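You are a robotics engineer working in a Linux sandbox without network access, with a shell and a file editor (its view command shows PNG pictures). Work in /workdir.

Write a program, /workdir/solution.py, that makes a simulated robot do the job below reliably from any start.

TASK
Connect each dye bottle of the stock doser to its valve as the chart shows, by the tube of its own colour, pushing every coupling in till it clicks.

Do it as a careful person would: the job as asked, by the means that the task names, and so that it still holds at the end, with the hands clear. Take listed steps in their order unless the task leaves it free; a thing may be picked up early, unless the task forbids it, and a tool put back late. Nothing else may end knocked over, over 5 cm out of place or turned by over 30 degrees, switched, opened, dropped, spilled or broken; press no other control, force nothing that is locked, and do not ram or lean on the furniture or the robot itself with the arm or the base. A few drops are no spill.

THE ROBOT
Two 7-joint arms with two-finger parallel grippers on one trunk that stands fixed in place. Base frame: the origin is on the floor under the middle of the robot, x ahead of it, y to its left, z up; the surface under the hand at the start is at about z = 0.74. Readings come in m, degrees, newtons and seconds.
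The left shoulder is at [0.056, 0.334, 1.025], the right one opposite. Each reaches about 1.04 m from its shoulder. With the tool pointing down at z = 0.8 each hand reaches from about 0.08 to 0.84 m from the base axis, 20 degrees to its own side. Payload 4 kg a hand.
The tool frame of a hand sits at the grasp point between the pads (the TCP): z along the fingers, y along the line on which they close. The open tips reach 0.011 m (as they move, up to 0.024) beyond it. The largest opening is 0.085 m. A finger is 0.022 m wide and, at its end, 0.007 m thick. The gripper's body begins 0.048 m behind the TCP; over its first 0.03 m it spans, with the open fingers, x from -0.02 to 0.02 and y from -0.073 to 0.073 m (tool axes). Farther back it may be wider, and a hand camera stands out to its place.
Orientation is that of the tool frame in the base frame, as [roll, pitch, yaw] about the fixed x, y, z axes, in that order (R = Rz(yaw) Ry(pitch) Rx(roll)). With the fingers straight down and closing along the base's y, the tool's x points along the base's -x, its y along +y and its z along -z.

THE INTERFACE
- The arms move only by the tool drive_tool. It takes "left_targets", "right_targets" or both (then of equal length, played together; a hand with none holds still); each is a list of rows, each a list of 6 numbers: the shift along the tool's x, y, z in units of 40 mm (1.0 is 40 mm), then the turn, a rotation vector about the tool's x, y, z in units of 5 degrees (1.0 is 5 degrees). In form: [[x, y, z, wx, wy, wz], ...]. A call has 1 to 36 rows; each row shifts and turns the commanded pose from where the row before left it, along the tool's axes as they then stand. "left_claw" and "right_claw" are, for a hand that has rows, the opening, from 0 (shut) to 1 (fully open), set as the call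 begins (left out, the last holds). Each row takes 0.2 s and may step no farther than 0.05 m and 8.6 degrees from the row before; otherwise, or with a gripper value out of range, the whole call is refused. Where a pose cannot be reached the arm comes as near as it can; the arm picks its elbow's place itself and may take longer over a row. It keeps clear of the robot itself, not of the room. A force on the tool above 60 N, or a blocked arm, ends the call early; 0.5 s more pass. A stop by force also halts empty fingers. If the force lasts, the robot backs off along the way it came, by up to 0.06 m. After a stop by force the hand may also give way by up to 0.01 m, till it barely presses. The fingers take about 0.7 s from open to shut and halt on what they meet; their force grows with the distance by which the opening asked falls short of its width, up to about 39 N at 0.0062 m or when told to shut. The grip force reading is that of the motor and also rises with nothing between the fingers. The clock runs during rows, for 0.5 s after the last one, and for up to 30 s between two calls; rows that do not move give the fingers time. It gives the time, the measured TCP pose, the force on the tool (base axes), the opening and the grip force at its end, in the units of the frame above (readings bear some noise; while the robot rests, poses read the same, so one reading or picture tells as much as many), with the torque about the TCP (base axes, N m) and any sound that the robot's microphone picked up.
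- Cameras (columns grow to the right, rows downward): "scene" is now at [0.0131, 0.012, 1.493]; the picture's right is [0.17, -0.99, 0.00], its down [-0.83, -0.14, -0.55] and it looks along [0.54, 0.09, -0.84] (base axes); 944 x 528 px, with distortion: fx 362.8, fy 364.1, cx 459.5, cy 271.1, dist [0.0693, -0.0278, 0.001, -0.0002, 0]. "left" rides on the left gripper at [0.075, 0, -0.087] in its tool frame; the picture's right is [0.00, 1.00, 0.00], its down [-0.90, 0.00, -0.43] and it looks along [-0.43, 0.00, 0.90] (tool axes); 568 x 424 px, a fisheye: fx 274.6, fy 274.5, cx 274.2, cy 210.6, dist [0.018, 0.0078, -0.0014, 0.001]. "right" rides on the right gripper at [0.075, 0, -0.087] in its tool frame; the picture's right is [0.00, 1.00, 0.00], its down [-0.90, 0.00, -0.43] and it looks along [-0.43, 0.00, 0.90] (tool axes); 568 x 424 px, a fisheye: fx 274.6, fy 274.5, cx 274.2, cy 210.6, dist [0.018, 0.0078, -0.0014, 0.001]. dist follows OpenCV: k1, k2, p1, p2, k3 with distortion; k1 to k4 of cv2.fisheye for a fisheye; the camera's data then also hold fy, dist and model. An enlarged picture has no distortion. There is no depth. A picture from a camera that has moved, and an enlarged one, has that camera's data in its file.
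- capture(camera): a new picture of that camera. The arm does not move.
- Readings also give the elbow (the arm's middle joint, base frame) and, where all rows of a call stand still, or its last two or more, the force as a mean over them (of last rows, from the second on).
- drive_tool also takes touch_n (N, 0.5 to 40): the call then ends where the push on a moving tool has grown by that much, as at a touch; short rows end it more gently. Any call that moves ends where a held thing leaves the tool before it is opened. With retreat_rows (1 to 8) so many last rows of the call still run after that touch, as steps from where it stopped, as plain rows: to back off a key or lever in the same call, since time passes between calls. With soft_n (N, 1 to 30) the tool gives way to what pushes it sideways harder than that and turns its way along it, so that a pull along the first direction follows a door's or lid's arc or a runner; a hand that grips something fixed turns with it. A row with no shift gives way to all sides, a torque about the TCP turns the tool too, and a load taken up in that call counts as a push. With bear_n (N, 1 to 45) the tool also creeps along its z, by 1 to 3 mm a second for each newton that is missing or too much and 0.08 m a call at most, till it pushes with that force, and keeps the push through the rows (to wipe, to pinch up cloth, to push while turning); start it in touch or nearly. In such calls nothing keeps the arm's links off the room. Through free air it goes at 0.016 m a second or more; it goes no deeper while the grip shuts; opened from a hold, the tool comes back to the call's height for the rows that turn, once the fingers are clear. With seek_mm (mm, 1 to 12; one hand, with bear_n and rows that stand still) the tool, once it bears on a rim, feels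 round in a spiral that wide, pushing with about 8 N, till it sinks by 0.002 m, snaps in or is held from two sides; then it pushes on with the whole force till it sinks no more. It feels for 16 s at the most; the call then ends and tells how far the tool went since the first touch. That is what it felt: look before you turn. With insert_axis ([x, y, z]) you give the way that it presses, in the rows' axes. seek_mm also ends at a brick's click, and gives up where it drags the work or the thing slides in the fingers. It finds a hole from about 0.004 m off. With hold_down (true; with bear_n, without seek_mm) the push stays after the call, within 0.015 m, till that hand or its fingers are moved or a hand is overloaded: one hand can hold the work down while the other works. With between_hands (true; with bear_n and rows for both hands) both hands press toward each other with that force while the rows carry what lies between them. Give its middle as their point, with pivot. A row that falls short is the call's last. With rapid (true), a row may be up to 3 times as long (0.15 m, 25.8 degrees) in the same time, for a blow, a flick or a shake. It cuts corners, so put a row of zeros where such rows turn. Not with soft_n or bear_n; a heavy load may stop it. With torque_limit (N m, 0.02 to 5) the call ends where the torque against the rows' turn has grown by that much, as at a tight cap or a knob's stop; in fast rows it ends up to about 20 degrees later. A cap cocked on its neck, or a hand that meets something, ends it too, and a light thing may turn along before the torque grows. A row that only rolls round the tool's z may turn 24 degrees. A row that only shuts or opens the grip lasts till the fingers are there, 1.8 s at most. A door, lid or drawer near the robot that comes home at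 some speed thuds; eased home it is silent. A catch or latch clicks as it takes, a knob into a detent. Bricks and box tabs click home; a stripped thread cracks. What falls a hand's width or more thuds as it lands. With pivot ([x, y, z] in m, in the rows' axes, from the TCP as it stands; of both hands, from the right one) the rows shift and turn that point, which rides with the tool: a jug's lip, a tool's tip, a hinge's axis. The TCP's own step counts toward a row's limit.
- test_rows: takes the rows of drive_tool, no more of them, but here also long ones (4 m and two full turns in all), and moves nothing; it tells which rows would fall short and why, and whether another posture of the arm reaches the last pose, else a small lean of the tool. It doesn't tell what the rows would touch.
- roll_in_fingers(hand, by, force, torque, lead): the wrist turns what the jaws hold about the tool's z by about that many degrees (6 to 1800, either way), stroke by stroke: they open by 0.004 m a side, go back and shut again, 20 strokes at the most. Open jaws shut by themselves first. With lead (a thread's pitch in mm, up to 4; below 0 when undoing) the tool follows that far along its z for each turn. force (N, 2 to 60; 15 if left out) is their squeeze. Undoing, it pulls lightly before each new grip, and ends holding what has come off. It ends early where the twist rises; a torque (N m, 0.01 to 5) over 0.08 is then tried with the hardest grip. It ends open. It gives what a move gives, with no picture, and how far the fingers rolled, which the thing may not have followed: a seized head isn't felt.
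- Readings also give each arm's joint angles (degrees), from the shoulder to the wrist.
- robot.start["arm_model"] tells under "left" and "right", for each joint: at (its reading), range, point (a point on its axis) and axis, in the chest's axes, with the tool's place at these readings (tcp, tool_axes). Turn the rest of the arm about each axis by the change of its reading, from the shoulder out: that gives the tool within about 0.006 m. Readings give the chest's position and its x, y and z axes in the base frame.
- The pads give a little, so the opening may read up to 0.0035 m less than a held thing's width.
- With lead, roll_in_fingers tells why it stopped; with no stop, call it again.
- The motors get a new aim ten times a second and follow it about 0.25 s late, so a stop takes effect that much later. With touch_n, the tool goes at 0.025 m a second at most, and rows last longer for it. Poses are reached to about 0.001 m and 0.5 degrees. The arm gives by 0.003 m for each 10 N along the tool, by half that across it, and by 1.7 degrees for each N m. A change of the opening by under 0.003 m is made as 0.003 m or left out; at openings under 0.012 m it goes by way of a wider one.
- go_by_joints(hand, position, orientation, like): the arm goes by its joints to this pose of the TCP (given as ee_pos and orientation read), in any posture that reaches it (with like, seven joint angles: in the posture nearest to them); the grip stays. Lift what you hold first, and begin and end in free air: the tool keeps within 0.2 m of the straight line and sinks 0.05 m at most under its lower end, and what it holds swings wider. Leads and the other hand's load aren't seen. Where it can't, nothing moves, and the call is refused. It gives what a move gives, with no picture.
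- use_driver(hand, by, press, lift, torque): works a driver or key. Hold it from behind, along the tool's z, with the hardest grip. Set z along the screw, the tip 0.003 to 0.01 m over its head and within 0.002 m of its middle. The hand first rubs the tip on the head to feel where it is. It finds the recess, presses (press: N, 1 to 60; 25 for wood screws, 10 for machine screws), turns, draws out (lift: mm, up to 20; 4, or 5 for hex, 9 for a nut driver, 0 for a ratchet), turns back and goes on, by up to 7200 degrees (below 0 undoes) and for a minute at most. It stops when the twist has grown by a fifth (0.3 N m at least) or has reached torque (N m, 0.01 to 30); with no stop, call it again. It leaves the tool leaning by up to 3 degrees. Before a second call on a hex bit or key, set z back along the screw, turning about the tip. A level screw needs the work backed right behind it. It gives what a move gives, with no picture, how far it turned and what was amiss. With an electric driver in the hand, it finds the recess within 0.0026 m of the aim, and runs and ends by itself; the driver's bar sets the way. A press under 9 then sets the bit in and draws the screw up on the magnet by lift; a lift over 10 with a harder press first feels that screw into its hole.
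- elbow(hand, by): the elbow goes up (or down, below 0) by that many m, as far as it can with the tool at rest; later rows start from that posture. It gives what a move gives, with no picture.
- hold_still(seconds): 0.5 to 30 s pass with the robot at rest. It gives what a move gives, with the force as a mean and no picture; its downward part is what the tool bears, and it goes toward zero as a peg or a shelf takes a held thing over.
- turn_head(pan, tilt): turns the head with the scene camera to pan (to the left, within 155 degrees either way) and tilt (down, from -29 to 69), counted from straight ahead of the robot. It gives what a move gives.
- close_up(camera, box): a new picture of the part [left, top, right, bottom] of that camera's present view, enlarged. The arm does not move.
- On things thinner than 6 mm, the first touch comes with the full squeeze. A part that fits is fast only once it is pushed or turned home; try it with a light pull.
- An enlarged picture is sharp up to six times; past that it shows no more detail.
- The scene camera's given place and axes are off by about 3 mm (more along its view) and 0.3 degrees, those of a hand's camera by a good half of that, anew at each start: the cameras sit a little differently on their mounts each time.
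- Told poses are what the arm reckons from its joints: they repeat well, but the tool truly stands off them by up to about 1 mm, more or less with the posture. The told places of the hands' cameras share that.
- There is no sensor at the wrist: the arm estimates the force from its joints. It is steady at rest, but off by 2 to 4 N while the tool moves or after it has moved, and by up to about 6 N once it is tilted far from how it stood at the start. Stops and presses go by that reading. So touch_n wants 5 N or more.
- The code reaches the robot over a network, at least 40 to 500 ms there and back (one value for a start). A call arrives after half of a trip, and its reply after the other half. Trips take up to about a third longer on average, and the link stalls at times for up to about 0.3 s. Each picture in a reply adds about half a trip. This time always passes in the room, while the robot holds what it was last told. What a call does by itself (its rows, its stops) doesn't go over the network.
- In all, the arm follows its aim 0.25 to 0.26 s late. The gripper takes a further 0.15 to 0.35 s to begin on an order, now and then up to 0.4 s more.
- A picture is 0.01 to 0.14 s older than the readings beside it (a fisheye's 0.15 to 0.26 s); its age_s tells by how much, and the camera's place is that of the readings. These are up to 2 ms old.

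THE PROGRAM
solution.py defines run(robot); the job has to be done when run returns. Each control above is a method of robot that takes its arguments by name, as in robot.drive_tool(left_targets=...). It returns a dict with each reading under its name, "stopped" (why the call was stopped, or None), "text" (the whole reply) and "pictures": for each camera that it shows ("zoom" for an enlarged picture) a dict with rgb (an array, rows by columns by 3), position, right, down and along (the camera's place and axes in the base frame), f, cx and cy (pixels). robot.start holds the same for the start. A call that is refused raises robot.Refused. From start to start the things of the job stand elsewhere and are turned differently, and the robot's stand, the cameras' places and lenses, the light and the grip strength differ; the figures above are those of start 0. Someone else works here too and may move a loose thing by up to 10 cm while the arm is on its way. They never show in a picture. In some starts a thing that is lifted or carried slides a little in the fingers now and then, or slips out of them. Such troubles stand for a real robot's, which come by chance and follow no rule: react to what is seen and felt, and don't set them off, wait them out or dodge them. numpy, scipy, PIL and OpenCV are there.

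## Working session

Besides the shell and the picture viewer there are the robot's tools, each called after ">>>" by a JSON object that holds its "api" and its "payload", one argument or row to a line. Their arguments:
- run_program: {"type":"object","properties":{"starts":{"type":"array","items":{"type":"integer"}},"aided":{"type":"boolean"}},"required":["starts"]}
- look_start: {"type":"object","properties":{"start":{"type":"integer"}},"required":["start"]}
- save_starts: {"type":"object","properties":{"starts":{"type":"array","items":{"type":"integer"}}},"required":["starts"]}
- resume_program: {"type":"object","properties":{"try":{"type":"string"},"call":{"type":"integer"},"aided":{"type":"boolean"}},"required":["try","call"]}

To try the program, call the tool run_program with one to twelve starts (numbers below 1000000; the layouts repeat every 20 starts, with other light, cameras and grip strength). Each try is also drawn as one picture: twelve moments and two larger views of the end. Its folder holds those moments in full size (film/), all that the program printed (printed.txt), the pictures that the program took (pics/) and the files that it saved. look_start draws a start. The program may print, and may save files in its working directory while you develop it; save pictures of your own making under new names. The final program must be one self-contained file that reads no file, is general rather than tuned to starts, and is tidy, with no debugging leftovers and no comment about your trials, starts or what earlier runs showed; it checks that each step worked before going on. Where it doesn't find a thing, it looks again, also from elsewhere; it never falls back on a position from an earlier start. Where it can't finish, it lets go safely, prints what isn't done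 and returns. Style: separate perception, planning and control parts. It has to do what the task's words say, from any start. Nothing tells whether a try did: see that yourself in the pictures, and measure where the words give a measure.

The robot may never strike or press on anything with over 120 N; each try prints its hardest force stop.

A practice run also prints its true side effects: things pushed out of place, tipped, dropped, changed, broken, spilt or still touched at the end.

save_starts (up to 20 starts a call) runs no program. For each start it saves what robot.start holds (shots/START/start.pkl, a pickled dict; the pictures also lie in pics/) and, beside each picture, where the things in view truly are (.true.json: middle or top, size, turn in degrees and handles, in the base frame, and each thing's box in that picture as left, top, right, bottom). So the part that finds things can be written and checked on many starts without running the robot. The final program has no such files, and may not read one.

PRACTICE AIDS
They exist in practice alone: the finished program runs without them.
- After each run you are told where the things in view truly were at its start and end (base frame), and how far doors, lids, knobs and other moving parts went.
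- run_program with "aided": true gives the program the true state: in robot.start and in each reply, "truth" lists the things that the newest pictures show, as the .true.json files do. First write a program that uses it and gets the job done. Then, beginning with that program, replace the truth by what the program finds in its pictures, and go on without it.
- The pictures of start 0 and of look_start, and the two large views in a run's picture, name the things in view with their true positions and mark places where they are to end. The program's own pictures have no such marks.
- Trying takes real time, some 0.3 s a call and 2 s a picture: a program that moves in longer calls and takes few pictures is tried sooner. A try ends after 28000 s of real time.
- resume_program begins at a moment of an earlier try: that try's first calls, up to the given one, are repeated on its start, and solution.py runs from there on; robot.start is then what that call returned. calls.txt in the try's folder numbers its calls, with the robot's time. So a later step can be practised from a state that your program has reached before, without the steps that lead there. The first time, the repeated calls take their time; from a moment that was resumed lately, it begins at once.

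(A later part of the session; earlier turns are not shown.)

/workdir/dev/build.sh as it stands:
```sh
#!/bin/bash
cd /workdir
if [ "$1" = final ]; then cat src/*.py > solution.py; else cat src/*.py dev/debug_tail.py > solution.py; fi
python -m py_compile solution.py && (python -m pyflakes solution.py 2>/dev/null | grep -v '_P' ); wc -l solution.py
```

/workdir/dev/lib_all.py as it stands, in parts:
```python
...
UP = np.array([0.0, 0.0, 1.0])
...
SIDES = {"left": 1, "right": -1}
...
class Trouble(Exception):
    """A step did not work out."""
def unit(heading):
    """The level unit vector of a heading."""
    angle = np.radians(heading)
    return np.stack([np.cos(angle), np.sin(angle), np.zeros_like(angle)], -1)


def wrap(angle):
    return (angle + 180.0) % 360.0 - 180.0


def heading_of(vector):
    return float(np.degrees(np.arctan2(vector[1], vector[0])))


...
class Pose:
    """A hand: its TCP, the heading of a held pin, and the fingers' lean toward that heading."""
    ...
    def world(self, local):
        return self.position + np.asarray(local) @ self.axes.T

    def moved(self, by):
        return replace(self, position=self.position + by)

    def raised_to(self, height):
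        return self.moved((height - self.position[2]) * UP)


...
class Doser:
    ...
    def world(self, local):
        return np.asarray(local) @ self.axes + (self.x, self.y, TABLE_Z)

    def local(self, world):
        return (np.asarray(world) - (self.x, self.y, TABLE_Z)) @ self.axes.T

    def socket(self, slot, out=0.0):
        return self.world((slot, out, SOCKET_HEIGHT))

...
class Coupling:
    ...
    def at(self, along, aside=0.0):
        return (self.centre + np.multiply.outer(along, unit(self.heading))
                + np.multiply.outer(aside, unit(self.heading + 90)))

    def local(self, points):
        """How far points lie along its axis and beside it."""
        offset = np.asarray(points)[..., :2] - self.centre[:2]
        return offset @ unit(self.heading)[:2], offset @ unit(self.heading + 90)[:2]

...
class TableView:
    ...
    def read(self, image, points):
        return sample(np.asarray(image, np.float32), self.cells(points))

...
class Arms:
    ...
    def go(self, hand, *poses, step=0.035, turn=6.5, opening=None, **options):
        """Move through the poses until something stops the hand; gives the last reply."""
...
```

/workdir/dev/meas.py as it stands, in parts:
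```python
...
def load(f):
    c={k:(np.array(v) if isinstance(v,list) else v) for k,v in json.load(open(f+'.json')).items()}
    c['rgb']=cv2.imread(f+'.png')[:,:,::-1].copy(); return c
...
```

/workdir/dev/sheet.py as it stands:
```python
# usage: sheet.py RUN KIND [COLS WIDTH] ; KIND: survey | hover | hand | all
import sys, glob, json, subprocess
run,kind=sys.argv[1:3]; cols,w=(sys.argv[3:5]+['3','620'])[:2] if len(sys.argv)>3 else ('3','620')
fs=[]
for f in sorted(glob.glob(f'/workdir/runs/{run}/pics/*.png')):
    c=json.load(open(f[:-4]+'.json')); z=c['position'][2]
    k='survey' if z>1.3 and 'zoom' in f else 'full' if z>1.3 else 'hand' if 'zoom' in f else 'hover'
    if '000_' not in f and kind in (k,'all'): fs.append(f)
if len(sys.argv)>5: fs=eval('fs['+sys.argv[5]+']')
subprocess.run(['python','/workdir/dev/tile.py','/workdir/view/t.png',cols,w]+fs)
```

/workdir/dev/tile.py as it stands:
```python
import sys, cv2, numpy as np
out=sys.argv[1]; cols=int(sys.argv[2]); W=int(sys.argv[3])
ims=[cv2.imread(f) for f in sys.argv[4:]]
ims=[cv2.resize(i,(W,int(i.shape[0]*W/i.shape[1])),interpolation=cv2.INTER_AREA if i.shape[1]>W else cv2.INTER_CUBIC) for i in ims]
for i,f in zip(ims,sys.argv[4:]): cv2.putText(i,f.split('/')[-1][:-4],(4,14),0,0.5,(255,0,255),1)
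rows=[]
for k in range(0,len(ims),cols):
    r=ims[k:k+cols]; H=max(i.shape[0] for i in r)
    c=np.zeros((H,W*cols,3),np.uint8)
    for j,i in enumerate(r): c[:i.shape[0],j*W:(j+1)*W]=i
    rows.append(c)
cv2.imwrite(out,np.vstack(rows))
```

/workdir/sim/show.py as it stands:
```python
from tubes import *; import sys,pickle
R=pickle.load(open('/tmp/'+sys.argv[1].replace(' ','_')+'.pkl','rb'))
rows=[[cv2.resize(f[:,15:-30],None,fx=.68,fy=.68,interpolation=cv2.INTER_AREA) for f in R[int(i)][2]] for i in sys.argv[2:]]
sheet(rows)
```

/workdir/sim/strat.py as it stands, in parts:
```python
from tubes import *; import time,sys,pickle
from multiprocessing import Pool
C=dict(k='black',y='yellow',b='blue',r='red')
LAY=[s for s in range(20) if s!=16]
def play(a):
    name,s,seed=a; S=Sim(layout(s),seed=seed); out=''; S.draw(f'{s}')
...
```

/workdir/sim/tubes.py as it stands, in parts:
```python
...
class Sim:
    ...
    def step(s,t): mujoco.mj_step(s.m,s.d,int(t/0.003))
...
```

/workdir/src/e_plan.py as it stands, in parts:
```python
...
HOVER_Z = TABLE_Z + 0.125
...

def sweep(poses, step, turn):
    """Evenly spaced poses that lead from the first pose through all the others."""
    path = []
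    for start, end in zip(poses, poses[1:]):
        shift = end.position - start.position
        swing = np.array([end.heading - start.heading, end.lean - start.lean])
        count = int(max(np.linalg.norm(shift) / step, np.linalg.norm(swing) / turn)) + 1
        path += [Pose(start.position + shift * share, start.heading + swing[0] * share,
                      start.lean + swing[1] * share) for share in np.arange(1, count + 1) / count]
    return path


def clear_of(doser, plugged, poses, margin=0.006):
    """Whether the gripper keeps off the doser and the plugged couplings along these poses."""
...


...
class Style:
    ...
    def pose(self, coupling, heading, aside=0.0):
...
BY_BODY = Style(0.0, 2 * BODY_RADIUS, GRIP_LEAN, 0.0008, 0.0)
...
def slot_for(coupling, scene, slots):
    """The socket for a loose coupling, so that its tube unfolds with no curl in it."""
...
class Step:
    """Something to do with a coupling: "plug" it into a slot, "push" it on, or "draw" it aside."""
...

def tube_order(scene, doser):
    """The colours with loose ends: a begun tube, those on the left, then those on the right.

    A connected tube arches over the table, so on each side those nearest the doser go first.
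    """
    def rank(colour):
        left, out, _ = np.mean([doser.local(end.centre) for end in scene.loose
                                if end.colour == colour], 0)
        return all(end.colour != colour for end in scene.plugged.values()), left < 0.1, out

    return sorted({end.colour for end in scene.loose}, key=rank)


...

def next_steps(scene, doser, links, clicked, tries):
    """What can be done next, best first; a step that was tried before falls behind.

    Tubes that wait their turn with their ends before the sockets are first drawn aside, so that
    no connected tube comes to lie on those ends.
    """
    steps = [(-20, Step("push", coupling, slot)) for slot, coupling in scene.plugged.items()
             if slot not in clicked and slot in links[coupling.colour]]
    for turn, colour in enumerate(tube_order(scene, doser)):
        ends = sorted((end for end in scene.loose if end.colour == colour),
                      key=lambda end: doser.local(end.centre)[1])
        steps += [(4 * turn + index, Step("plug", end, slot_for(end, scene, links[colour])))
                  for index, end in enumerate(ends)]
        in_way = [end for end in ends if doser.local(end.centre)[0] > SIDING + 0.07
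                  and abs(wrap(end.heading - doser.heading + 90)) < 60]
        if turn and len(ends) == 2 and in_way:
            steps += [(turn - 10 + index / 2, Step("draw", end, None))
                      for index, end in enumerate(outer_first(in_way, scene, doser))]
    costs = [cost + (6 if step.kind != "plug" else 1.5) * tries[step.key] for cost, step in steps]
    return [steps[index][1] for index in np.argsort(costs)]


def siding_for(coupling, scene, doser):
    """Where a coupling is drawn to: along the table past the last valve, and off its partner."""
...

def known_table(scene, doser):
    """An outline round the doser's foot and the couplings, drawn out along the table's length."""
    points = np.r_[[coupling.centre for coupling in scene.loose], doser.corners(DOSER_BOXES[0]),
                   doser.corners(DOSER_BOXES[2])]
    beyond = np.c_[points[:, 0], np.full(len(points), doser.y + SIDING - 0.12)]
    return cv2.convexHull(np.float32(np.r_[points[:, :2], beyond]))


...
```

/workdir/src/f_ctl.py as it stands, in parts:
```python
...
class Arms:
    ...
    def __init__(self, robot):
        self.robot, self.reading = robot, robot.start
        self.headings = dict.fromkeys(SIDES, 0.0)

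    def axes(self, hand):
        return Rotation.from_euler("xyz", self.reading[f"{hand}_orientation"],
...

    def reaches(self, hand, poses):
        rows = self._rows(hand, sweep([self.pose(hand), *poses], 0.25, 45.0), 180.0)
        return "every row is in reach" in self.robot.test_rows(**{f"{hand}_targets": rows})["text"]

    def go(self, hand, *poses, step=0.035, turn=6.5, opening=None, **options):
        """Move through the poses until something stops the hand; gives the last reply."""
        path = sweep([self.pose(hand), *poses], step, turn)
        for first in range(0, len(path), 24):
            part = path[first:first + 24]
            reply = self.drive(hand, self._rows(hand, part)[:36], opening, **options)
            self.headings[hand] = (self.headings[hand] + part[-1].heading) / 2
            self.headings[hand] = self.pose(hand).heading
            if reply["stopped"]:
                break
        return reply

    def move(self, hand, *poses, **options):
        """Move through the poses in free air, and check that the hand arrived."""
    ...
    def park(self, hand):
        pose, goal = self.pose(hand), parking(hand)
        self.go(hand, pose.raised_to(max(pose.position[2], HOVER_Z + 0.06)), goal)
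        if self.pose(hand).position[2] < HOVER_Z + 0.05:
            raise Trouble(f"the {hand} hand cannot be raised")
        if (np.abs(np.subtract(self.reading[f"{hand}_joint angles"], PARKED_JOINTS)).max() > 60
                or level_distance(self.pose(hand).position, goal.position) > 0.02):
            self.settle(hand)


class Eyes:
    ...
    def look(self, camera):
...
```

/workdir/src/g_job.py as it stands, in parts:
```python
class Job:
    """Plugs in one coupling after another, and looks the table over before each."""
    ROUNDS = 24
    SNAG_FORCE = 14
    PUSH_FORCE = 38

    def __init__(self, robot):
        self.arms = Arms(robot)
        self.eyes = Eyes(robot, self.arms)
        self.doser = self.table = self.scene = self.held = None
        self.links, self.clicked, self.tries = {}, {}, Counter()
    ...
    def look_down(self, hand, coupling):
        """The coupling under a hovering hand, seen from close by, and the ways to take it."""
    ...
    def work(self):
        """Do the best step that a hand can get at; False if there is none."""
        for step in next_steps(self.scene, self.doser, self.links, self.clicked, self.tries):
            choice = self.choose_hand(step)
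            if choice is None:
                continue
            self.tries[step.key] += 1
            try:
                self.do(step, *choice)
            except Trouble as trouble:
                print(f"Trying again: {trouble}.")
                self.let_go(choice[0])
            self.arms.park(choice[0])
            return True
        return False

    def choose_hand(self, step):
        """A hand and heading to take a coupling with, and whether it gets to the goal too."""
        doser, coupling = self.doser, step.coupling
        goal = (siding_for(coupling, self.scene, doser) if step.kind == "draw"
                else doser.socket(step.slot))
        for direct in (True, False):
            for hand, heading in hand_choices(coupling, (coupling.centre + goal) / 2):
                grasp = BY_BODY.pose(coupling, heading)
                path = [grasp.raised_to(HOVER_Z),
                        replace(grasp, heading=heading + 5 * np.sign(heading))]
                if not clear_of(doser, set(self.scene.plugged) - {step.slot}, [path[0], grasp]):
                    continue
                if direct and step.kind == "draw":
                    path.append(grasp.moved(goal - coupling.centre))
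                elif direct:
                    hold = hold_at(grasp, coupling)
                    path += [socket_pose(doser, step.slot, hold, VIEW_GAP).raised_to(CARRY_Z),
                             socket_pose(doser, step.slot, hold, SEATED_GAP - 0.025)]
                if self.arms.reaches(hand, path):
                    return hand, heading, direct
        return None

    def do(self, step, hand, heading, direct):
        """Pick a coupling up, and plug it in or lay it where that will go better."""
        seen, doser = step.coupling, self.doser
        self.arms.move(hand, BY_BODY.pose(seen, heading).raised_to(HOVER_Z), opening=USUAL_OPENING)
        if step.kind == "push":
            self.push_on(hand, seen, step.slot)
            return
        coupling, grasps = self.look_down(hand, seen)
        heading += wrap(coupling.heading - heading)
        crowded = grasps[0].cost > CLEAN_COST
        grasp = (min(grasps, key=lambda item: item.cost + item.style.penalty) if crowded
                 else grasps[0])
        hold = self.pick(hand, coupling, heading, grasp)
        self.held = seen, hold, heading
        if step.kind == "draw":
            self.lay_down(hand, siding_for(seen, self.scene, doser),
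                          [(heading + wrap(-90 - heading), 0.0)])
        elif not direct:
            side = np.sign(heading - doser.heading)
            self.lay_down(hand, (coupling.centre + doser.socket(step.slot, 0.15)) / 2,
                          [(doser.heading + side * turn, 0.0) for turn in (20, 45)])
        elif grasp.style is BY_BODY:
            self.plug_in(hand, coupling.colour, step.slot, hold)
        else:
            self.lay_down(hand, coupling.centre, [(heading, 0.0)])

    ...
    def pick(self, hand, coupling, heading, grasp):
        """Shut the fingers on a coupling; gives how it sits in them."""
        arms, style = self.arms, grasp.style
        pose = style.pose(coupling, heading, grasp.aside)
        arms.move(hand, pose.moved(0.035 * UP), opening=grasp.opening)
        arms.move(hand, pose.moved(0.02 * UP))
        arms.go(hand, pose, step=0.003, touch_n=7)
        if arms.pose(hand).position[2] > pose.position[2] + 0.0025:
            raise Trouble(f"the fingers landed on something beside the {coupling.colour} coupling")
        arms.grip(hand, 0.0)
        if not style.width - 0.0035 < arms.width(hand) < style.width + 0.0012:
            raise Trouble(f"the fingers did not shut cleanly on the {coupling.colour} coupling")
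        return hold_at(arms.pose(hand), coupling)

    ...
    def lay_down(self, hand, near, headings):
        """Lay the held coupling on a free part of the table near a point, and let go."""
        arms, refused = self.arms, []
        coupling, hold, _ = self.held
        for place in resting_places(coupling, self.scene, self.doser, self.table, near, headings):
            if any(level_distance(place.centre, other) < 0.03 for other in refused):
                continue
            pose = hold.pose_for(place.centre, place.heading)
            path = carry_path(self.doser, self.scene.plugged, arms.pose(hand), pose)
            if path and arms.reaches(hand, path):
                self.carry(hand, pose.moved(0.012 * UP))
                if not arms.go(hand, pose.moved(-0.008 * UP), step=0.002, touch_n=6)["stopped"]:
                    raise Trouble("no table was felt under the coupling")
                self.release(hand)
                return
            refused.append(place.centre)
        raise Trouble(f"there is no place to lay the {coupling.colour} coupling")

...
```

View /workdir/view/t.png

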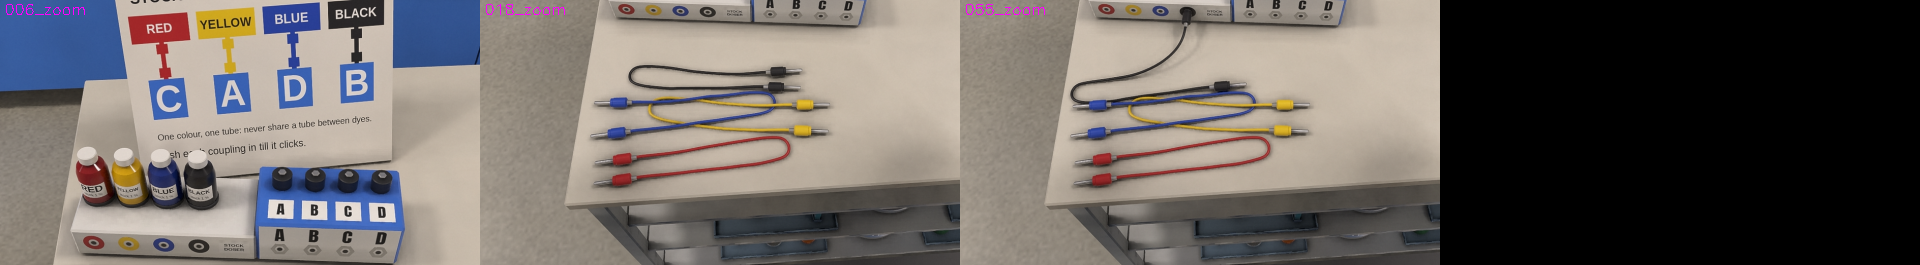

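```bash
cd /workdir && cp -r src /tmp/src_013 && python - <<'E'
import re
p='src/e_plan.py'; s=open(p).read()
a=s.index('def tube_order'); b=s.index('def known_table')
s=s[:a]+'''def next_steps(scene, doser, links, clicked, tries):
    """What can be done next, best first; a step that was tried before falls behind."""
    steps = [(-20, Step("push", coupling, slot)) for slot, coupling in scene.plugged.items()
             if slot not in clicked and slot in links[coupling.colour]]
    for turn, colour in enumerate(sorted(links, key=lambda key: links[key][0] - links[key][1])):
        ends = sorted((end for end in scene.loose if end.colour == colour),
                      key=lambda end: doser.local(end.centre)[1])
        steps += [(4 * turn + index, Step("plug", end, slot_for(end, scene, links[colour])))
                  for index, end in enumerate(ends)]
    costs = [cost + (6 if step.kind != "plug" else 1.5) * tries[step.key] for cost, step in steps]
    return [steps[index][1] for index in np.argsort(costs)]


'''+s[b:]
open(p,'w').write(s)
p='src/g_job.py'; s=open(p).read()
s=s.replace('''        goal = (siding_for(coupling, self.scene, doser) if step.kind == "draw"
                else doser.socket(step.slot))
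''','''        goal = doser.socket(step.slot)
''')
s=s.replace('''                if direct and step.kind == "draw":
                    path.append(grasp.moved(goal - coupling.centre))
                elif direct:''','''                if direct:''')
s=s.replace('''        if step.kind == "draw":
            self.lay_down(hand, siding_for(seen, self.scene, doser),
                          [(heading + wrap(-90 - heading), 0.0)])
        elif not direct:''','''        if not direct:''')
s=s.replace('''                if not arms.go(hand, pose.moved(-0.008 * UP), step=0.002, touch_n=6)["stopped"]:
                    raise Trouble("no table was felt under the coupling")
''','''                arms.go(hand, pose, step=0.003, touch_n=7)
''')
s=s.replace('''                print(f"Trying again: {trouble}.")
''','')
s=s.replace('ROUNDS = 24','ROUNDS = 16')
open(p,'w').write(s)
E
grep -n "REFUSED\|farther" -B3 runs/013_start0/printed.txt | cut -c1-250 | tail; python - <<'E'
import pickle,numpy as np
for r in ('013_start0','013_start7','013_start3'):
    st,L=pickle.load(open(f'/workdir/runs/{r}/log.pkl','rb'))
    for n,kw,q in L[-3:]:
        print(r,n,{k:(np.round(v,2)[:2].tolist(),len(v)) if 'targets' in k else v for k,v in kw.items()}, q if isinstance(q,tuple) else (q.get('stopped'),[ (k,q.get(k)) for k in ('right_ee_pos','right_orientation','left_ee_pos','left_orientation','right_joint angles')]))
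E
```

```text
6-Trying again: there is no place to lay the blue coupling.
7-Trying again: the right arm was stopped: stopped in row 3 (right hand): the force on the tool changed by as much as was asked; the commanded pose now lies on the row's line, as far along as the tool got.
8-Trying again: there is no place to lay the blue coupling.
9:REFUSED drive_tool row 1 steps farther than a row can; nothing moved
10:Stopped: row 1 steps farther than a row can; nothing moved.
013_start0 drive_tool {'right_targets': ([[0.0, 0.0, 0.0, 0.0, 0.0, 0.0], [0.0, 0.0, 0.0, 0.0, 0.0, 0.0]], 2), 'right_claw': 0.19058823529411761} (None, [('right_ee_pos', [0.5917, 0.1607, 0.7667]), ('right_orientation', [-179.5, -0.2, -140.0]), ('left_ee_pos', [0.4004, 0.4799, 1.0201]), ('left_orientation', [179.8, -0.1, -135.2]), ('right_joint angles', [37.8, 82.0, -48.7, 16.6, 48.6, 87.2, 169.7])])
013_start0 drive_tool {'right_targets': ([[0.0, -0.01, -0.79, -0.1, 0.0, -0.0], [0.0, 0.0, -0.79, 0.0, 0.0, 0.0]], 24)} (None, [('right_ee_pos', [0.591, 0.1591, 0.8618]), ('right_orientation', [179.7, 0.3, -140.1]), ('left_ee_pos', [0.4004, 0.4799, 1.0201]), ('left_orientation', [179.8, -0.1, -135.2]), ('right_joint angles', [42.2, 78.8, -48.1, 1.6, 47.6, 99.8, 176.5])])
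013_start0 drive_tool {'right_targets': ([[13.89, -9.17, -4.08, 0.01, 0.0, 1.54], [0.0, 0.0, 0.0, 0.01, 0.0, 1.54]], 11)} ('row 1 steps farther than a row can; nothing moved',)
013_start7 drive_tool {'left_targets': ([[0.0, 0.0, 0.0, 0.0, 0.0, 0.0], [0.0, 0.0, 0.0, 0.0, 0.0, 0.0]], 2), 'left_claw': 0.19294117647058823} (None, [('right_ee_pos', [0.3996, -0.4799, 1.02]), ('right_orientation', [180.0, 0.2, 134.9]), ('left_ee_pos', [0.2917, -0.3668, 0.7642]), ('left_orientation', [180.0, 0.1, 90.0]), ('right_joint angles', [-66.7, 17.9, -55.7, 98.7, 15.6, 71.5, 142.2])])
013_start7 drive_tool {'left_targets': ([[-0.0, 0.0, -0.8, 0.0, 0.0, -0.0], [-0.0, 0.0, -0.8, 0.0, 0.0, 0.0]], 24)} (None, [('right_ee_pos', [0.3996, -0.4799, 1.02]), ('right_orientation', [180.0, 0.2, 134.9]), ('left_ee_pos', [0.2923, -0.3662, 0.7732]), ('left_orientation', [180.0, 0.2, 90.0]), ('right_joint angles', [-66.7, 17.9, -55.7, 98.7, 15.6, 71.5, 142.2])])
013_start7 drive_tool {'left_targets': ([[12.06, 1.53, -5.19, 0.0, 0.0, 1.51], [0.0, 0.0, 0.0, 0.0, 0.0, 1.51]], 32)} ('row 1 steps farther than a row can; nothing moved',)
013_start3 drive_tool {'right_targets': ([[0.1, -0.0, -0.02, 0.0, 0.0, 0.0]], 1)} (None, [('right_ee_pos', [0.6878, 0.1093, 0.7914]), ('right_orientation', [-180.0, 11.3, 174.8]), ('left_ee_pos', [0.4025, 0.4807, 1.0211]), ('left_orientation', [179.8, -0.1, -135.4]), ('right_joint angles', [32.0, 80.3, -52.2, 18.6, 60.2, 81.1, 127.3])])
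013_start3 drive_tool {'right_targets': ([[0.0, 0.0, 0.0, 0.0, 0.0, 0.0], [0.0, 0.0, 0.0, 0.0, 0.0, 0.0]], 2), 'right_claw': 0.3152941176470588} (None, [('right_ee_pos', [0.689, 0.1089, 0.7923]), ('right_orientation', [179.9, 11.8, 174.8]), ('left_ee_pos', [0.4025, 0.4807, 1.0211]), ('left_orientation', [179.8, -0.1, -135.4]), ('right_joint angles', [31.7, 79.9, -52.0, 19.8, 60.4, 80.5, 126.6])])
013_start3 drive_tool {'right_targets': ([[-0.17, 0.0, -0.81, 0.02, -0.0, -0.0], [-0.17, 0.0, -0.81, 0.0, 0.0, 0.0]], 23)} (None, [('right_ee_pos', [0.6881, 0.1084, 0.8803]), ('right_orientation', [179.7, 11.8, 174.8]), ('left_ee_pos', [0.4025, 0.4807, 1.0211]), ('left_orientation', [179.8, -0.2, -135.4]), ('right_joint angles', [37.2, 77.4, -50.9, 3.4, 58.4, 91.8, 135.9])])
```

```bash
cd /workdir && python - <<'E'
import pickle,numpy as np
for r,i in (('013_start0',-2),('013_start7',-2),('013_start3',-1)):
    st,L=pickle.load(open(f'/workdir/runs/{r}/log.pkl','rb'))
    print([l for l in L[i][2]['text'].split('\n') if not l.startswith(('left','right','chest','head'))], L[i][2]['left_joint angles'])
print(st['arm_model']['right'])
print(st['arm_model']['left'])
print([k for k in st])
E
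cat /tmp/s1.txt
```

```text
['time_s: 555.1'] [-51.1, 13.5, -33.7, 98.6, 8.0, 70.5, 150.6]
['time_s: 106.1'] [71.9, 84.2, 26.7, 2.1, -26.7, 93.7, -161.1]
['time_s: 404.4'] [-71.4, 22.6, -66.0, 97.5, 21.5, 74.2, 136.4]
{'at': [-4.24, 18.57, -41.37, 83.23, 12.24, 82.78, 142.77], 'range': [[-175.0, 175.0], [-126.0, 126.0], [-175.0, 175.0], [2.0, 145.0], [-175.0, 175.0], [-117.0, 117.0], [-175.0, 175.0]], 'point': [[0.06, -0.33, -0.1284], [0.0596, -0.3354, 0.0], [0.126, -0.3467, 0.1994], [0.1892, -0.3466, 0.4002], [0.3503, -0.2165, 0.3754], [0.4339, -0.1529, 0.3621], [0.4338, -0.1527, 0.1946]], 'axis': [[0.0, 0.0, 1.0], [0.0739, 0.9973, 0.0], [-0.3176, 0.0236, -0.9479], [-0.5693, 0.7947, 0.2105], [-0.7904, -0.5996, 0.1256], [-0.6043, 0.7967, 0.0001], [0.0, -0.0002, 1.0]], 'slides': [False, False, False, False, False, False, False], 'tcp': [0.4338, -0.1527, 0.0526], 'tool_axes': [[-1.0, 0.0008, 0.0], [0.0008, 1.0, 0.0002], [0.0, 0.0002, -1.0]]}
{'at': [-11.4, 24.04, -39.04, 79.38, 14.99, 81.82, 152.68], 'range': [[-175.0, 175.0], [-126.0, 126.0], [-175.0, 175.0], [2.0, 145.0], [-175.0, 175.0], [-117.0, 117.0], [-175.0, 175.0]], 'point': [[0.06, 0.33, -0.1284], [0.0589, 0.3353, 0.0], [0.1417, 0.3585, 0.1921], [0.2231, 0.3698, 0.3859], [0.4038, 0.2695, 0.3578], [0.4968, 0.2213, 0.3427], [0.4966, 0.221, 0.1752]], 'axis': [[0.0, 0.0, -1.0], [-0.1976, 0.9803, 0.0], [0.3994, 0.0805, 0.9132], [0.4104, 0.875, -0.2566], [0.8793, -0.4543, -0.1427], [0.4589, 0.8885, -0.0007], [-0.0007, -0.0004, -1.0]], 'slides': [False, False, False, False, False, False, False], 'tcp': [0.4965, 0.221, 0.0332], 'tool_axes': [[-1.0, 0.0, 0.0007], [0.0, 1.0, -0.0004], [-0.0007, -0.0004, -1.0]]}
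['stopped', 'text', 'time_s', 'left_ee_pos', 'left_orientation', 'left_contact_force', 'left_moment', 'left_width', 'left_grip_force', 'left_joint angles', 'left_elbow', 'right_ee_pos', 'right_orientation', 'right_contact_force', 'right_moment', 'right_width', 'right_grip_force', 'right_joint angles', 'right_elbow', 'chest position', 'chest axes', 'head pan, tilt', 'truth', 'arm_model']
```

```bash
cd /workdir && python - <<'E'
p='src/e_plan.py'; s=open(p).read()
s=s.replace('''def sweep(poses''','''class Reach:
    """Where an arm gets to with its elbow still bent; a stretched arm may get stuck."""
    MARGIN = 0.016

    def __init__(self, start, hand):
        model = start["arm_model"][hand]
        joints = np.array(model["point"])
        shoulder, elbow, wrist = joints[[1, 3, 5]]
        self.shoulder = start["chest position"] + shoulder @ np.array(start["chest axes"])
        self.length = np.linalg.norm(elbow - shoulder) + np.linalg.norm(wrist - elbow)
        self.hand_length = np.linalg.norm(model["tcp"] - wrist)

    def allows(self, poses):
        return all(np.linalg.norm(pose.world((0, 0, -self.hand_length)) - self.shoulder)
                   < self.length - self.MARGIN for pose in poses)


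def sweep(poses''')
open(p,'w').write(s)
p='src/f_ctl.py'; s=open(p).read()
s=s.replace('''        self.headings = dict.fromkeys(SIDES, 0.0)
''','''        self.headings = dict.fromkeys(SIDES, 0.0)
        self.reach = {hand: Reach(robot.start, hand) for hand in SIDES}
''')
s=s.replace('''    def reaches(self, hand, poses):
''','''    def reaches(self, hand, poses):
        if not self.reach[hand].allows(poses):
            return False
''')
s=s.replace('''            if reply["stopped"]:
                break
        return reply''','''            if reply["stopped"] or np.linalg.norm(self.pose(hand).position
                                                  - part[-1].position) > 0.012:
                break
        return reply''')
s=s.replace('''        self.go(hand, pose.raised_to(max(pose.position[2], HOVER_Z + 0.06)), goal)
        if self.pose(hand).position[2] < HOVER_Z + 0.05:
            raise Trouble(f"the {hand} hand cannot be raised")
''','''        raised = pose.raised_to(max(pose.position[2], HOVER_Z))
        back = unit(heading_of(goal.position - raised.position))
        self.go(hand, raised, raised.moved(0.04 * back + 0.06 * UP), goal)
''')
open(p,'w').write(s)
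p='src/g_job.py'; s=open(p).read()
s=s.replace('''        coupling, grasps = self.look_down(hand, seen)
''','''        for ahead, aside in ((0.0, 0.06), (0.075, 0.0), (0.0, -0.06)):
            view = Pose(seen.at(ahead, aside), heading).raised_to(HOVER_Z)
            if clear_of(doser, (), [view]) and self.arms.reach[hand].allows([view]):
                self.arms.move(hand, view)
                self.eyes.look(hand)
        self.arms.move(hand, BY_BODY.pose(seen, heading).raised_to(HOVER_Z))
        coupling, grasps = self.look_down(hand, seen)
''')
open(p,'w').write(s)
E
python - <<'E'
import pickle
st=pickle.load(open('/workdir/shots/0/start.pkl','rb')); print(st['chest position'],st['chest axes'])
E
dev/build.sh; cat /tmp/s1.txt
```

```text
[-0.0001, -0.0001, 1.0249] [[1.0, -0.0004, 0.0], [0.0004, 1.0, 0.0], [0.0, 0.0, 1.0]]
1419 solution.py
```

>>> {"api": "run_program", "payload": {
  "starts": [0,2,3,5,6,9],
  "aided": true
}}

```text
start 0: the program ran to its end; ended at 514 s after 311 calls; force stops 0; side effects: sd red tube a on the floor; sd red tube b on the floor; picture: runs/014_start0/film.png
truly, at the start (base frame, m): red dosing tube middle [0.332, 0.046, 0.743]; red coupling middle [0.301, 0.202, 0.748], turned 80.0 degrees; red coupling middle [0.335, 0.205, 0.748], turned 77.0 degrees; yellow dosing tube middle [0.409, 0.043, 0.744]; yellow coupling middle [0.414, -0.119, 0.748], turned 45.0 degrees; yellow coupling middle [0.365, -0.109, 0.748], turned -22.0 degrees; blue dosing tube middle [0.418, 0.063, 0.746]; blue coupling middle [0.382, 0.219, 0.748], turned -25.0 degrees; blue coupling middle [0.44, 0.222, 0.748], turned -29.0 degrees; black dosing tube middle [0.483, 0.082, 0.743]; black coupling middle [0.485,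 -0.078, 0.748], turned -17.0 degrees; black coupling middle [0.451, -0.072, 0.748], turned -136.0 degrees; stock doser middle [0.666, -0.004, 0.812], turned -96.0 degrees
truly, at the end (base frame, m): red dosing tube middle [0.15, -0.025, 0.121]; red coupling middle [0.272, 0.084, 0.019], turned 162.0 degrees; red coupling middle [0.206, -0.183, 0.021], turned 174.0 degrees; yellow dosing tube middle [0.477, 0.036, 0.757]; yellow coupling middle [0.62, 0.16, 0.773], turned 82.0 degrees; yellow coupling middle [0.596, -0.061, 0.773], turned 78.0 degrees; blue dosing tube middle [0.52, -0.008, 0.76]; blue coupling middle [0.615, 0.108, 0.773], turned -93.0 degrees; blue coupling middle [0.579, -0.204, 0.773], turned -97.0 degrees; black dosing tube middle [0.453, 0.003, 0.758]; black coupling middle [0.609, 0.057, 0.773], turned -92.0 degrees; black coupling middle [0.59, -0.109, 0.773], turned -92.0 degrees
Not done: the red tube at its bottle, the red tube at its valve.

start 2: the program ran to its end; ended at 558 s after 374 calls; force stops 0; side effects: none; picture: runs/014_start2/film.png
truly, at the start (base frame, m): red dosing tube middle [0.324, -0.084, 0.745]; red coupling middle [0.325, 0.072, 0.748], turned -72.0 degrees; red coupling middle [0.346, 0.073, 0.748], turned 146.0 degrees; yellow dosing tube middle [0.299, -0.106, 0.744]; yellow coupling middle [0.402, -0.227, 0.748], turned 42.0 degrees; yellow coupling middle [0.353, -0.258, 0.748], turned 44.0 degrees; blue dosing tube middle [0.421, -0.089, 0.744]; blue coupling middle [0.407, 0.073, 0.748], turned -84.0 degrees; blue coupling middle [0.445, 0.065, 0.748], turned 172.0 degrees; black dosing tube middle [0.42, -0.102, 0.746]; black coupling middle [0.497, -0.239, 0.748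], turned -170.0 degrees; black coupling middle [0.453, -0.26, 0.748], turned -176.0 degrees; stock doser middle [0.643, -0.193, 0.812], turned -77.0 degrees
truly, at the end (base frame, m): red dosing tube middle [0.484, -0.216, 0.767]; red coupling middle [0.537, -0.005, 0.773], turned 105.0 degrees; red coupling middle [0.631, -0.363, 0.773], turned 103.0 degrees; yellow dosing tube middle [0.477, -0.237, 0.76]; yellow coupling middle [0.55, -0.055, 0.773], turned -59.0 degrees; yellow coupling middle [0.602, -0.272, 0.773], turned -73.0 degrees; blue dosing tube middle [0.505, -0.258, 0.766]; blue coupling middle [0.564, -0.105, 0.773], turned 104.0 degrees; blue coupling middle [0.644, -0.409, 0.773], turned 104.0 degrees; black dosing tube middle [0.459, -0.29, 0.754]; black coupling middle [0.577, -0.155, 0.773], turned -73.0 degrees; black coupling middle [0.62, -0.317, 0.773], turned -72.0 degrees; stock doser middle [0.652, -0.191, 0.812], turned -75.0 degrees
Not done: the yellow tube at its valve.

start 3: the program ran to its end; ended at 594 s after 371 calls; force stops 0; side effects: none; picture: runs/014_start3/film.png
truly, at the start (base frame, m): red dosing tube middle [0.433, 0.063, 0.743]; red coupling middle [0.416, 0.221, 0.748], turned 67.0 degrees; red coupling middle [0.45, 0.221, 0.748], turned 60.0 degrees; yellow dosing tube middle [0.525, 0.064, 0.745]; yellow coupling middle [0.5, -0.09, 0.748], turned 163.0 degrees; yellow coupling middle [0.47, -0.088, 0.748], turned 130.0 degrees; blue dosing tube middle [0.513, 0.072, 0.745]; blue coupling middle [0.493, 0.226, 0.748], turned 2.0 degrees; blue coupling middle [0.512, 0.231, 0.748], turned -7.0 degrees; black dosing tube middle [0.562, 0.085, 0.744]; black coupling middle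 [0.585, -0.072, 0.748], turned -107.0 degrees; black coupling middle [0.554, -0.074, 0.748], turned 126.0 degrees; stock doser middle [0.753, -0.055, 0.812], turned -95.0 degrees
truly, at the end (base frame, m): red dosing tube middle [0.598, -0.024, 0.755]; red coupling middle [0.708, 0.159, 0.773], turned 45.0 degrees; red coupling middle [0.675, -0.21, 0.773], turned 82.0 degrees; yellow dosing tube middle [0.602, -0.021, 0.756]; yellow coupling middle [0.704, 0.107, 0.773], turned 85.0 degrees; yellow coupling middle [0.685, -0.115, 0.773], turned 96.0 degrees; blue dosing tube middle [0.601, -0.092, 0.762]; blue coupling middle [0.699, 0.055, 0.773], turned -94.0 degrees; blue coupling middle [0.672, -0.258, 0.773], turned -96.0 degrees; black dosing tube middle [0.611, -0.091, 0.757]; black coupling middle [0.648, -0.249, 0.749], turned -155.0 degrees; black coupling middle [0.68, -0.163, 0.773], turned -92.0 degrees
Not done: the black tube at its bottle.

start 5: the program ran to its end; ended at 607 s after 351 calls; force stops 0; side effects: none; picture: runs/014_start5/film.png
truly, at the start (base frame, m): red dosing tube middle [0.272, 0.039, 0.743]; red coupling middle [0.249, 0.196, 0.748], turned 79.0 degrees; red coupling middle [0.283, 0.198, 0.748], turned 73.0 degrees; yellow dosing tube middle [0.346, 0.097, 0.743]; yellow coupling middle [0.355, -0.061, 0.748], turned 109.0 degrees; yellow coupling middle [0.321, -0.06, 0.748], turned -100.0 degrees; blue dosing tube middle [0.373, 0.113, 0.743]; blue coupling middle [0.356, 0.271, 0.748], turned -122.0 degrees; blue coupling middle [0.39, 0.271, 0.748], turned 65.0 degrees; black dosing tube middle [0.404, 0.105, 0.743]; black coupling middle [0.427, -0.052, 0.748], turned -56.0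 degrees; black coupling middle [0.393, -0.053, 0.748], turned 26.0 degrees; stock doser middle [0.564, 0.069, 0.812], turned -92.0 degrees
truly, at the end (base frame, m): red dosing tube middle [0.273, -0.093, 0.744]; red coupling middle [0.384, 0.007, 0.759], turned -8.0 degrees; red coupling middle [0.404, -0.01, 0.764], turned -14.0 degrees; yellow dosing tube middle [0.411, 0.054, 0.759]; yellow coupling middle [0.507, 0.229, 0.773], turned -85.0 degrees; yellow coupling middle [0.498, 0.007, 0.773], turned -90.0 degrees; blue dosing tube middle [0.405, 0.023, 0.764]; blue coupling middle [0.505, 0.178, 0.773], turned 88.0 degrees; blue coupling middle [0.493, -0.137, 0.773], turned 85.0 degrees; black dosing tube middle [0.377, 0.03, 0.747]; black coupling middle [0.45, -0.109, 0.749], turned -135.0 degrees; black coupling middle [0.497, -0.041, 0.773], turned -20.0 degrees
Not done: the red tube at its bottle, the red tube at its valve, the black tube at its bottle.

start 6: the program ran to its end; ended at 542 s after 356 calls; force stops 0; side effects: none; picture: runs/014_start6/film.png
truly, at the start (base frame, m): red dosing tube middle [0.32, -0.035, 0.745]; red coupling middle [0.303, 0.129, 0.748], turned -162.0 degrees; red coupling middle [0.353, 0.115, 0.748], turned 180.0 degrees; yellow dosing tube middle [0.314, -0.049, 0.745]; yellow coupling middle [0.389, -0.189, 0.748], turned 100.0 degrees; yellow coupling middle [0.35, -0.204, 0.748], turned 134.0 degrees; blue dosing tube middle [0.423, -0.037, 0.743]; blue coupling middle [0.406, 0.121, 0.748], turned 128.0 degrees; blue coupling middle [0.44, 0.121, 0.748], turned 64.0 degrees; black dosing tube middle [0.47, -0.031, 0.743]; black coupling middle [0.494, -0.188, 0.748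], turned -48.0 degrees; black coupling middle [0.46, -0.189, 0.748], turned -120.0 degrees; stock doser middle [0.654, -0.104, 0.812], turned -90.0 degrees
truly, at the end (base frame, m): red dosing tube middle [0.471, -0.078, 0.766]; red coupling middle [0.593, 0.106, 0.773], turned -78.0 degrees; red coupling middle [0.59, -0.265, 0.773], turned -81.0 degrees; yellow dosing tube middle [0.471, -0.057, 0.763]; yellow coupling middle [0.592, 0.054, 0.773], turned -89.0 degrees; yellow coupling middle [0.59, -0.169, 0.773], turned -84.0 degrees; blue dosing tube middle [0.486, -0.143, 0.752]; blue coupling middle [0.592, 0.002, 0.773], turned 30.0 degrees; blue coupling middle [0.589, -0.313, 0.773], turned 89.0 degrees; black dosing tube middle [0.488, -0.09, 0.768]; black coupling middle [0.592, -0.05, 0.773], turned -80.0 degrees; black coupling middle [0.59, -0.217, 0.773], turned -89.0 degrees
All four tubes are connected.

start 9: the program ran to its end; ended at 645 s after 370 calls; force stops 0; side effects: none; picture: runs/014_start9/film.png
truly, at the start (base frame, m): red dosing tube middle [0.376, -0.032, 0.745]; red coupling middle [0.302, 0.115, 0.748], turned 27.0 degrees; red coupling middle [0.348, 0.12, 0.748], turned 5.0 degrees; yellow dosing tube middle [0.403, -0.061, 0.746]; yellow coupling middle [0.379, -0.218, 0.748], turned 136.0 degrees; yellow coupling middle [0.334, -0.204, 0.748], turned 134.0 degrees; blue dosing tube middle [0.429, -0.045, 0.746]; blue coupling middle [0.417, 0.114, 0.748], turned -123.0 degrees; blue coupling middle [0.443, 0.111, 0.748], turned -172.0 degrees; black dosing tube middle [0.446, -0.032, 0.744]; black coupling middle [0.49, -0.185, 0.748], turned -83.0 degrees; black coupling middle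 [0.454, -0.191, 0.748], turned 134.0 degrees; stock doser middle [0.65, -0.103, 0.812], turned -82.0 degrees
truly, at the end (base frame, m): red dosing tube middle [0.48, -0.107, 0.761]; red coupling middle [0.561, 0.095, 0.773], turned 99.0 degrees; red coupling middle [0.62, -0.271, 0.773], turned 99.0 degrees; yellow dosing tube middle [0.483, -0.085, 0.761]; yellow coupling middle [0.57, 0.044, 0.773], turned 100.0 degrees; yellow coupling middle [0.605, -0.176, 0.773], turned -81.0 degrees; blue dosing tube middle [0.503, -0.175, 0.762]; blue coupling middle [0.622, -0.319, 0.773], turned 99.0 degrees; blue coupling middle [0.577, -0.007, 0.773], turned 99.0 degrees; black dosing tube middle [0.484, -0.086, 0.755]; black coupling middle [0.585, -0.059, 0.773], turned -74.0 degrees; black coupling middle [0.611, -0.223, 0.773], turned 80.0 degrees
Not done: the blue tube at its valve.
```

```bash
cd /workdir; python dev/brief.py '014_*'; cat /tmp/s1.txt; python dev/sheet.py 014_start0 survey 4 480 1:13
```

```text
== 014_start0 t=509 | 1:blabot R ok | 2:blaval R ok | 3:yelbot R !the yellow coupling slid in the fingers laid | 4:yelval R laid | 5:yelbot R ok | 6:yelval R !the fingers landed on something beside the ye | 7:yelval R !the yellow coupling slid in the fingers laid | 8:blubot L ok | 9:bluval R ok <s10: 5+1> | 10:yelval R ok <s11: 6+0>
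    Not done: the red tube at its bottle, the red tube at its valve.
== 014_start2 t=554 | 1:blabot R ok | 2:blaval R ok | 3:yelbot R laid | 4:yelval R !the right arm was stopped: stopped in row 6 ( !the right arm was stopped: stopped in row 6 ( laid | 5:yelbot R ok | 6:yelval R DOSER([0.644,-0.193,0.812],-77.0) DOSER([0.646,-0.193,0.812],-77.0) DOSER([0.652,-0.191,0.812],-75.0) !the yellow coupling did not click | 7:pushyelval NONE | 7:bluval R ok | 8:pushyelval NONE | 8:blubot L ok | 9:pushyelval NONE | 9:redval R laid | 10:pushyelval NONE | 10:redbot R ok | 11:pushyelval NONE | 11:redval R ok | 12:pushyelval NONE
    Not done: the yellow tube at its valve.
== 014_start3 t=589 | 1:blabot R laid | 2:blaval R laid | 3:blabot NONE | 3:blaval R ok | 4:blabot NONE | 4:yelbot L laid | 5:blabot NONE | 5:yelval R !the yellow coupling did not click laid | 6:blabot NONE | 6:yelbot L ok | 7:blabot NONE | 7:yelval R ok | 8:blabot NONE | 8:bluval R laid | 9:blabot NONE | 9:blubot L ok | 10:blabot NONE | 10:bluval R ok | 11:blabot NONE | 11:redval R ok | 12:blabot NONE | 12:redbot L ok | 13:blabot NONE
    Not done: the black tube at its bottle.
== 014_start5 t=601 | 1:blabot NONE | 1:blaval R ok | 2:blabot NONE | 2:yelbot L ok | 3:blabot NONE | 3:yelval L laid | 4:blabot NONE | 4:yelval R ok | 5:blabot NONE | 5:bluval L ok | 6:blabot L !the black coupling is not where it was seen | 7:blabot L !the black coupling is not where it was seen | 8:blabot L !the black coupling is not where it was seen <s9: 4+3> | 9:blubot L ok | 10:blabot NONE | 10:redbot L !there is no place to lay the red coupling !there is no place to lay the red coupling | 11:blabot NONE | 11:redval R !the fingers landed on something beside the re | 12:blabot NONE | 12:redbot L !the fingers landed on something beside the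 re | 13:blabot NONE | 13:redbot L !the fingers landed on something beside the re | 14:blabot L !the black coupling is not where it was seen | 15:blabot L !the black coupling is not where it was seen | 16:blabot L !the black coupling is not where it was seen
    Not done: the red tube at its bottle, the red tube at its valve, the black tube at its bottle.
== 014_start6 t=537 | 1:blabot R ok | 2:blaval R laid | 3:blaval R ok | 4:yelbot R !the fingers landed on something beside the ye | 5:yelval R ok | 6:yelbot R ok | 7:bluval R laid | 8:blubot L ok | 9:bluval R ok | 10:redval R ok | 11:redbot L ok
    All four tubes are connected.
== 014_start9 t=641 | 1:blabot R ok | 2:blaval R ok | 3:yelbot R ok | 4:yelval R ok | 5:blubot L laid | 6:bluval R laid | 7:blubot L ok | 8:bluval R DOSER([0.651,-0.103,0.812],-82.0) DOSER([0.652,-0.103,0.812],-81.0) DOSER([0.654,-0.102,0.812],-81.0) DOSER([0.655,-0.102,0.812],-80.0) !the blue coupling did not click <s9: 5+1> | 9:redbot L !the red coupling slid in the fingers laid <s10: 5+2> | 10:redbot L DOSER([0.656,-0.102,0.812],-81.0) DOSER([0.657,-0.102,0.812],-81.0) ok <s11: 6+1> | 11:redval R ok <s12: 7+0>
    Not done: the blue tube at its valve.
yfB ynV kfB knV bfV bnB rfV rnB | .B.c.ccE ....D.c.! ...BDcc. ..Bcccc. ..c..cc. .c..c.BB ...ccc.. .c...cc. ....c... ..ccc.c. ..B..cc. ..cccB.. ...ccc.. ..D....E ccccc.c. ..ccD... .B.cc... .....cc. ...ccEcE | {'c': 49, 'B': 8, 'D': 4, 'E': 4} 385s
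bfV bnB kfB knV yfB ynV rfV rnB | ..B..... DD..c..c! ...cB... ..BBB.c. cDBcB.c. .DD.cccB ....BccD ..cBc... ..ccEEc.! cc.ccBc. ..B...cc c...c... ..Dcccc. ..DDBB.. ....BBc. DD.cc.B. ....Bcc. .c..c... ..c.B... | {'c': 38, 'B': 19, 'D': 11, 'E': 2} 382s
ynV yfB knV kfB bfV bnB rfV rnB | ..cDcc.. cBcDD.c.! .cBDc... ..cDcB.. ..cDD...! ...D..c. ..cDc... ...D..c. .BB..... ..cDc.B. ..cD.ccc! ..BD.... .ccDcc.. ...Dc..E c.B..... ..cDDD.. .ccD.... ..cD.c.. ...Dc.c. | {'c': 34, 'B': 8, 'D': 21, 'E': 1} 305s
kfV yfV knB ynB bfV bnB rfV rnB | .c...c.. .B..D.c.! .B..D... .c...c.. cB..cc.. ....c.c. ......cE .c...... .c...... ....c.c. c.D.cccc .c..cB.. .c....c. D...ccD. .B....c. cB..DD.. ..c..... .c.c.c.. ........ | {'c': 32, 'B': 6, 'D': 7, 'E': 1} 330s
WARNING: Nan, Inf or huge value in QACC at DOF 0. The simulation is unstable. Time = 20.8020.

kfB yfB knV ynV bfV bnB rfV rnB | ..B.ccc. ....D.B.! ...cDc.. ..cB.Bc. c....Bc. ...cB.cB ..ccc..c .c.c.cc. ....c... ..c.c... c.B..B.c ..B.c... ..B.c... D...cEc. .cccc.c. c.c.DD.. ..c.c... ...cc.c. ..c.c.c. | {'c': 43, 'B': 11, 'D': 5, 'E': 1} 393s
kfB15 knV15 yfB15 ynV15 bfV15 bnB15 rfV15 rnB15 | .B...Ec. ..c.D...! ....DB.. .cBccBc. c.cBDBc. .c.cc.BE .c..c.c. ..cc.... ........ .cccc.c. cc...Bcc .cc.c.c. .B...B.. D....Ec. ..c.ccc. c...D... ...Bc... ..BB.Bc. .....cB. | {'c': 39, 'B': 15, 'D': 5, 'E': 3} 423s
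```

View /workdir/view/t.png

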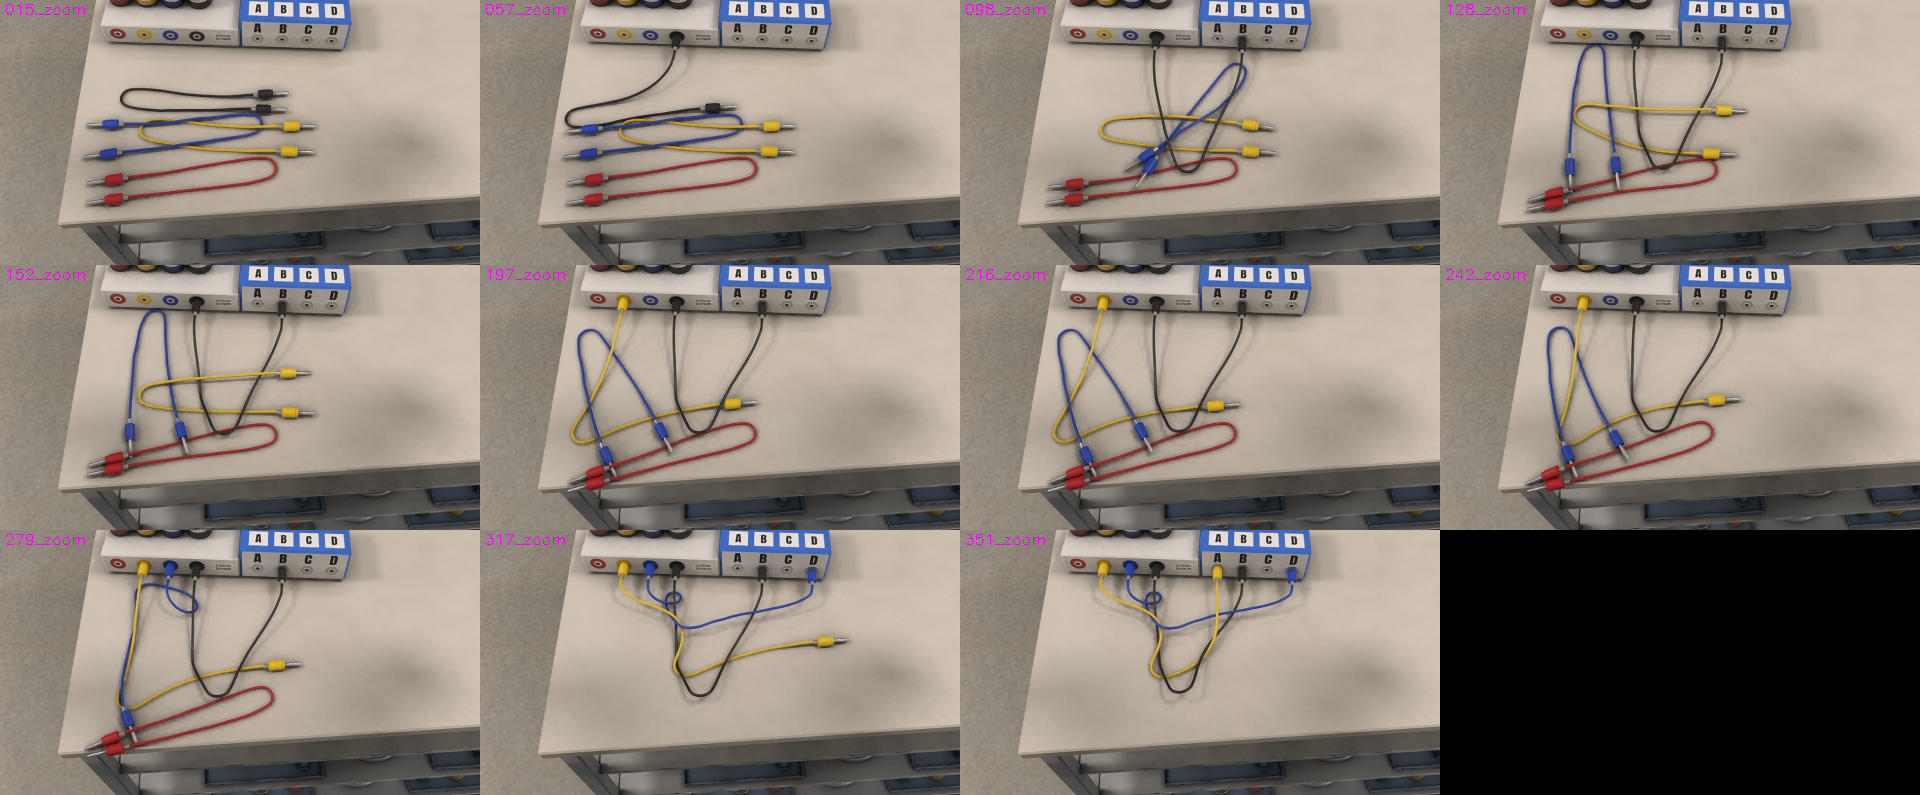

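```bash
cd /workdir/sim && (nohup python strat.py "yfV kfV knB ynB bfV bnB rfV rnB" "kfV yfV ynB knB bfV bnB rfV rnB" "kfV knB yfV ynB bfV bnB rfV rnB" "kfV yfV bfB rfB knB ynB bnV rnV" "kfV yfV knB ynB bfB bnV rfB rnV" "rfV rnB kfV yfV knB ynB bfV bnB" > /tmp/s2.txt 2>&1 &) ; python show.py "kfV yfV knB ynB bfV bnB rfV rnB" 0 2 3 4 5 6 7 8 9
```

```text
(no output)
```

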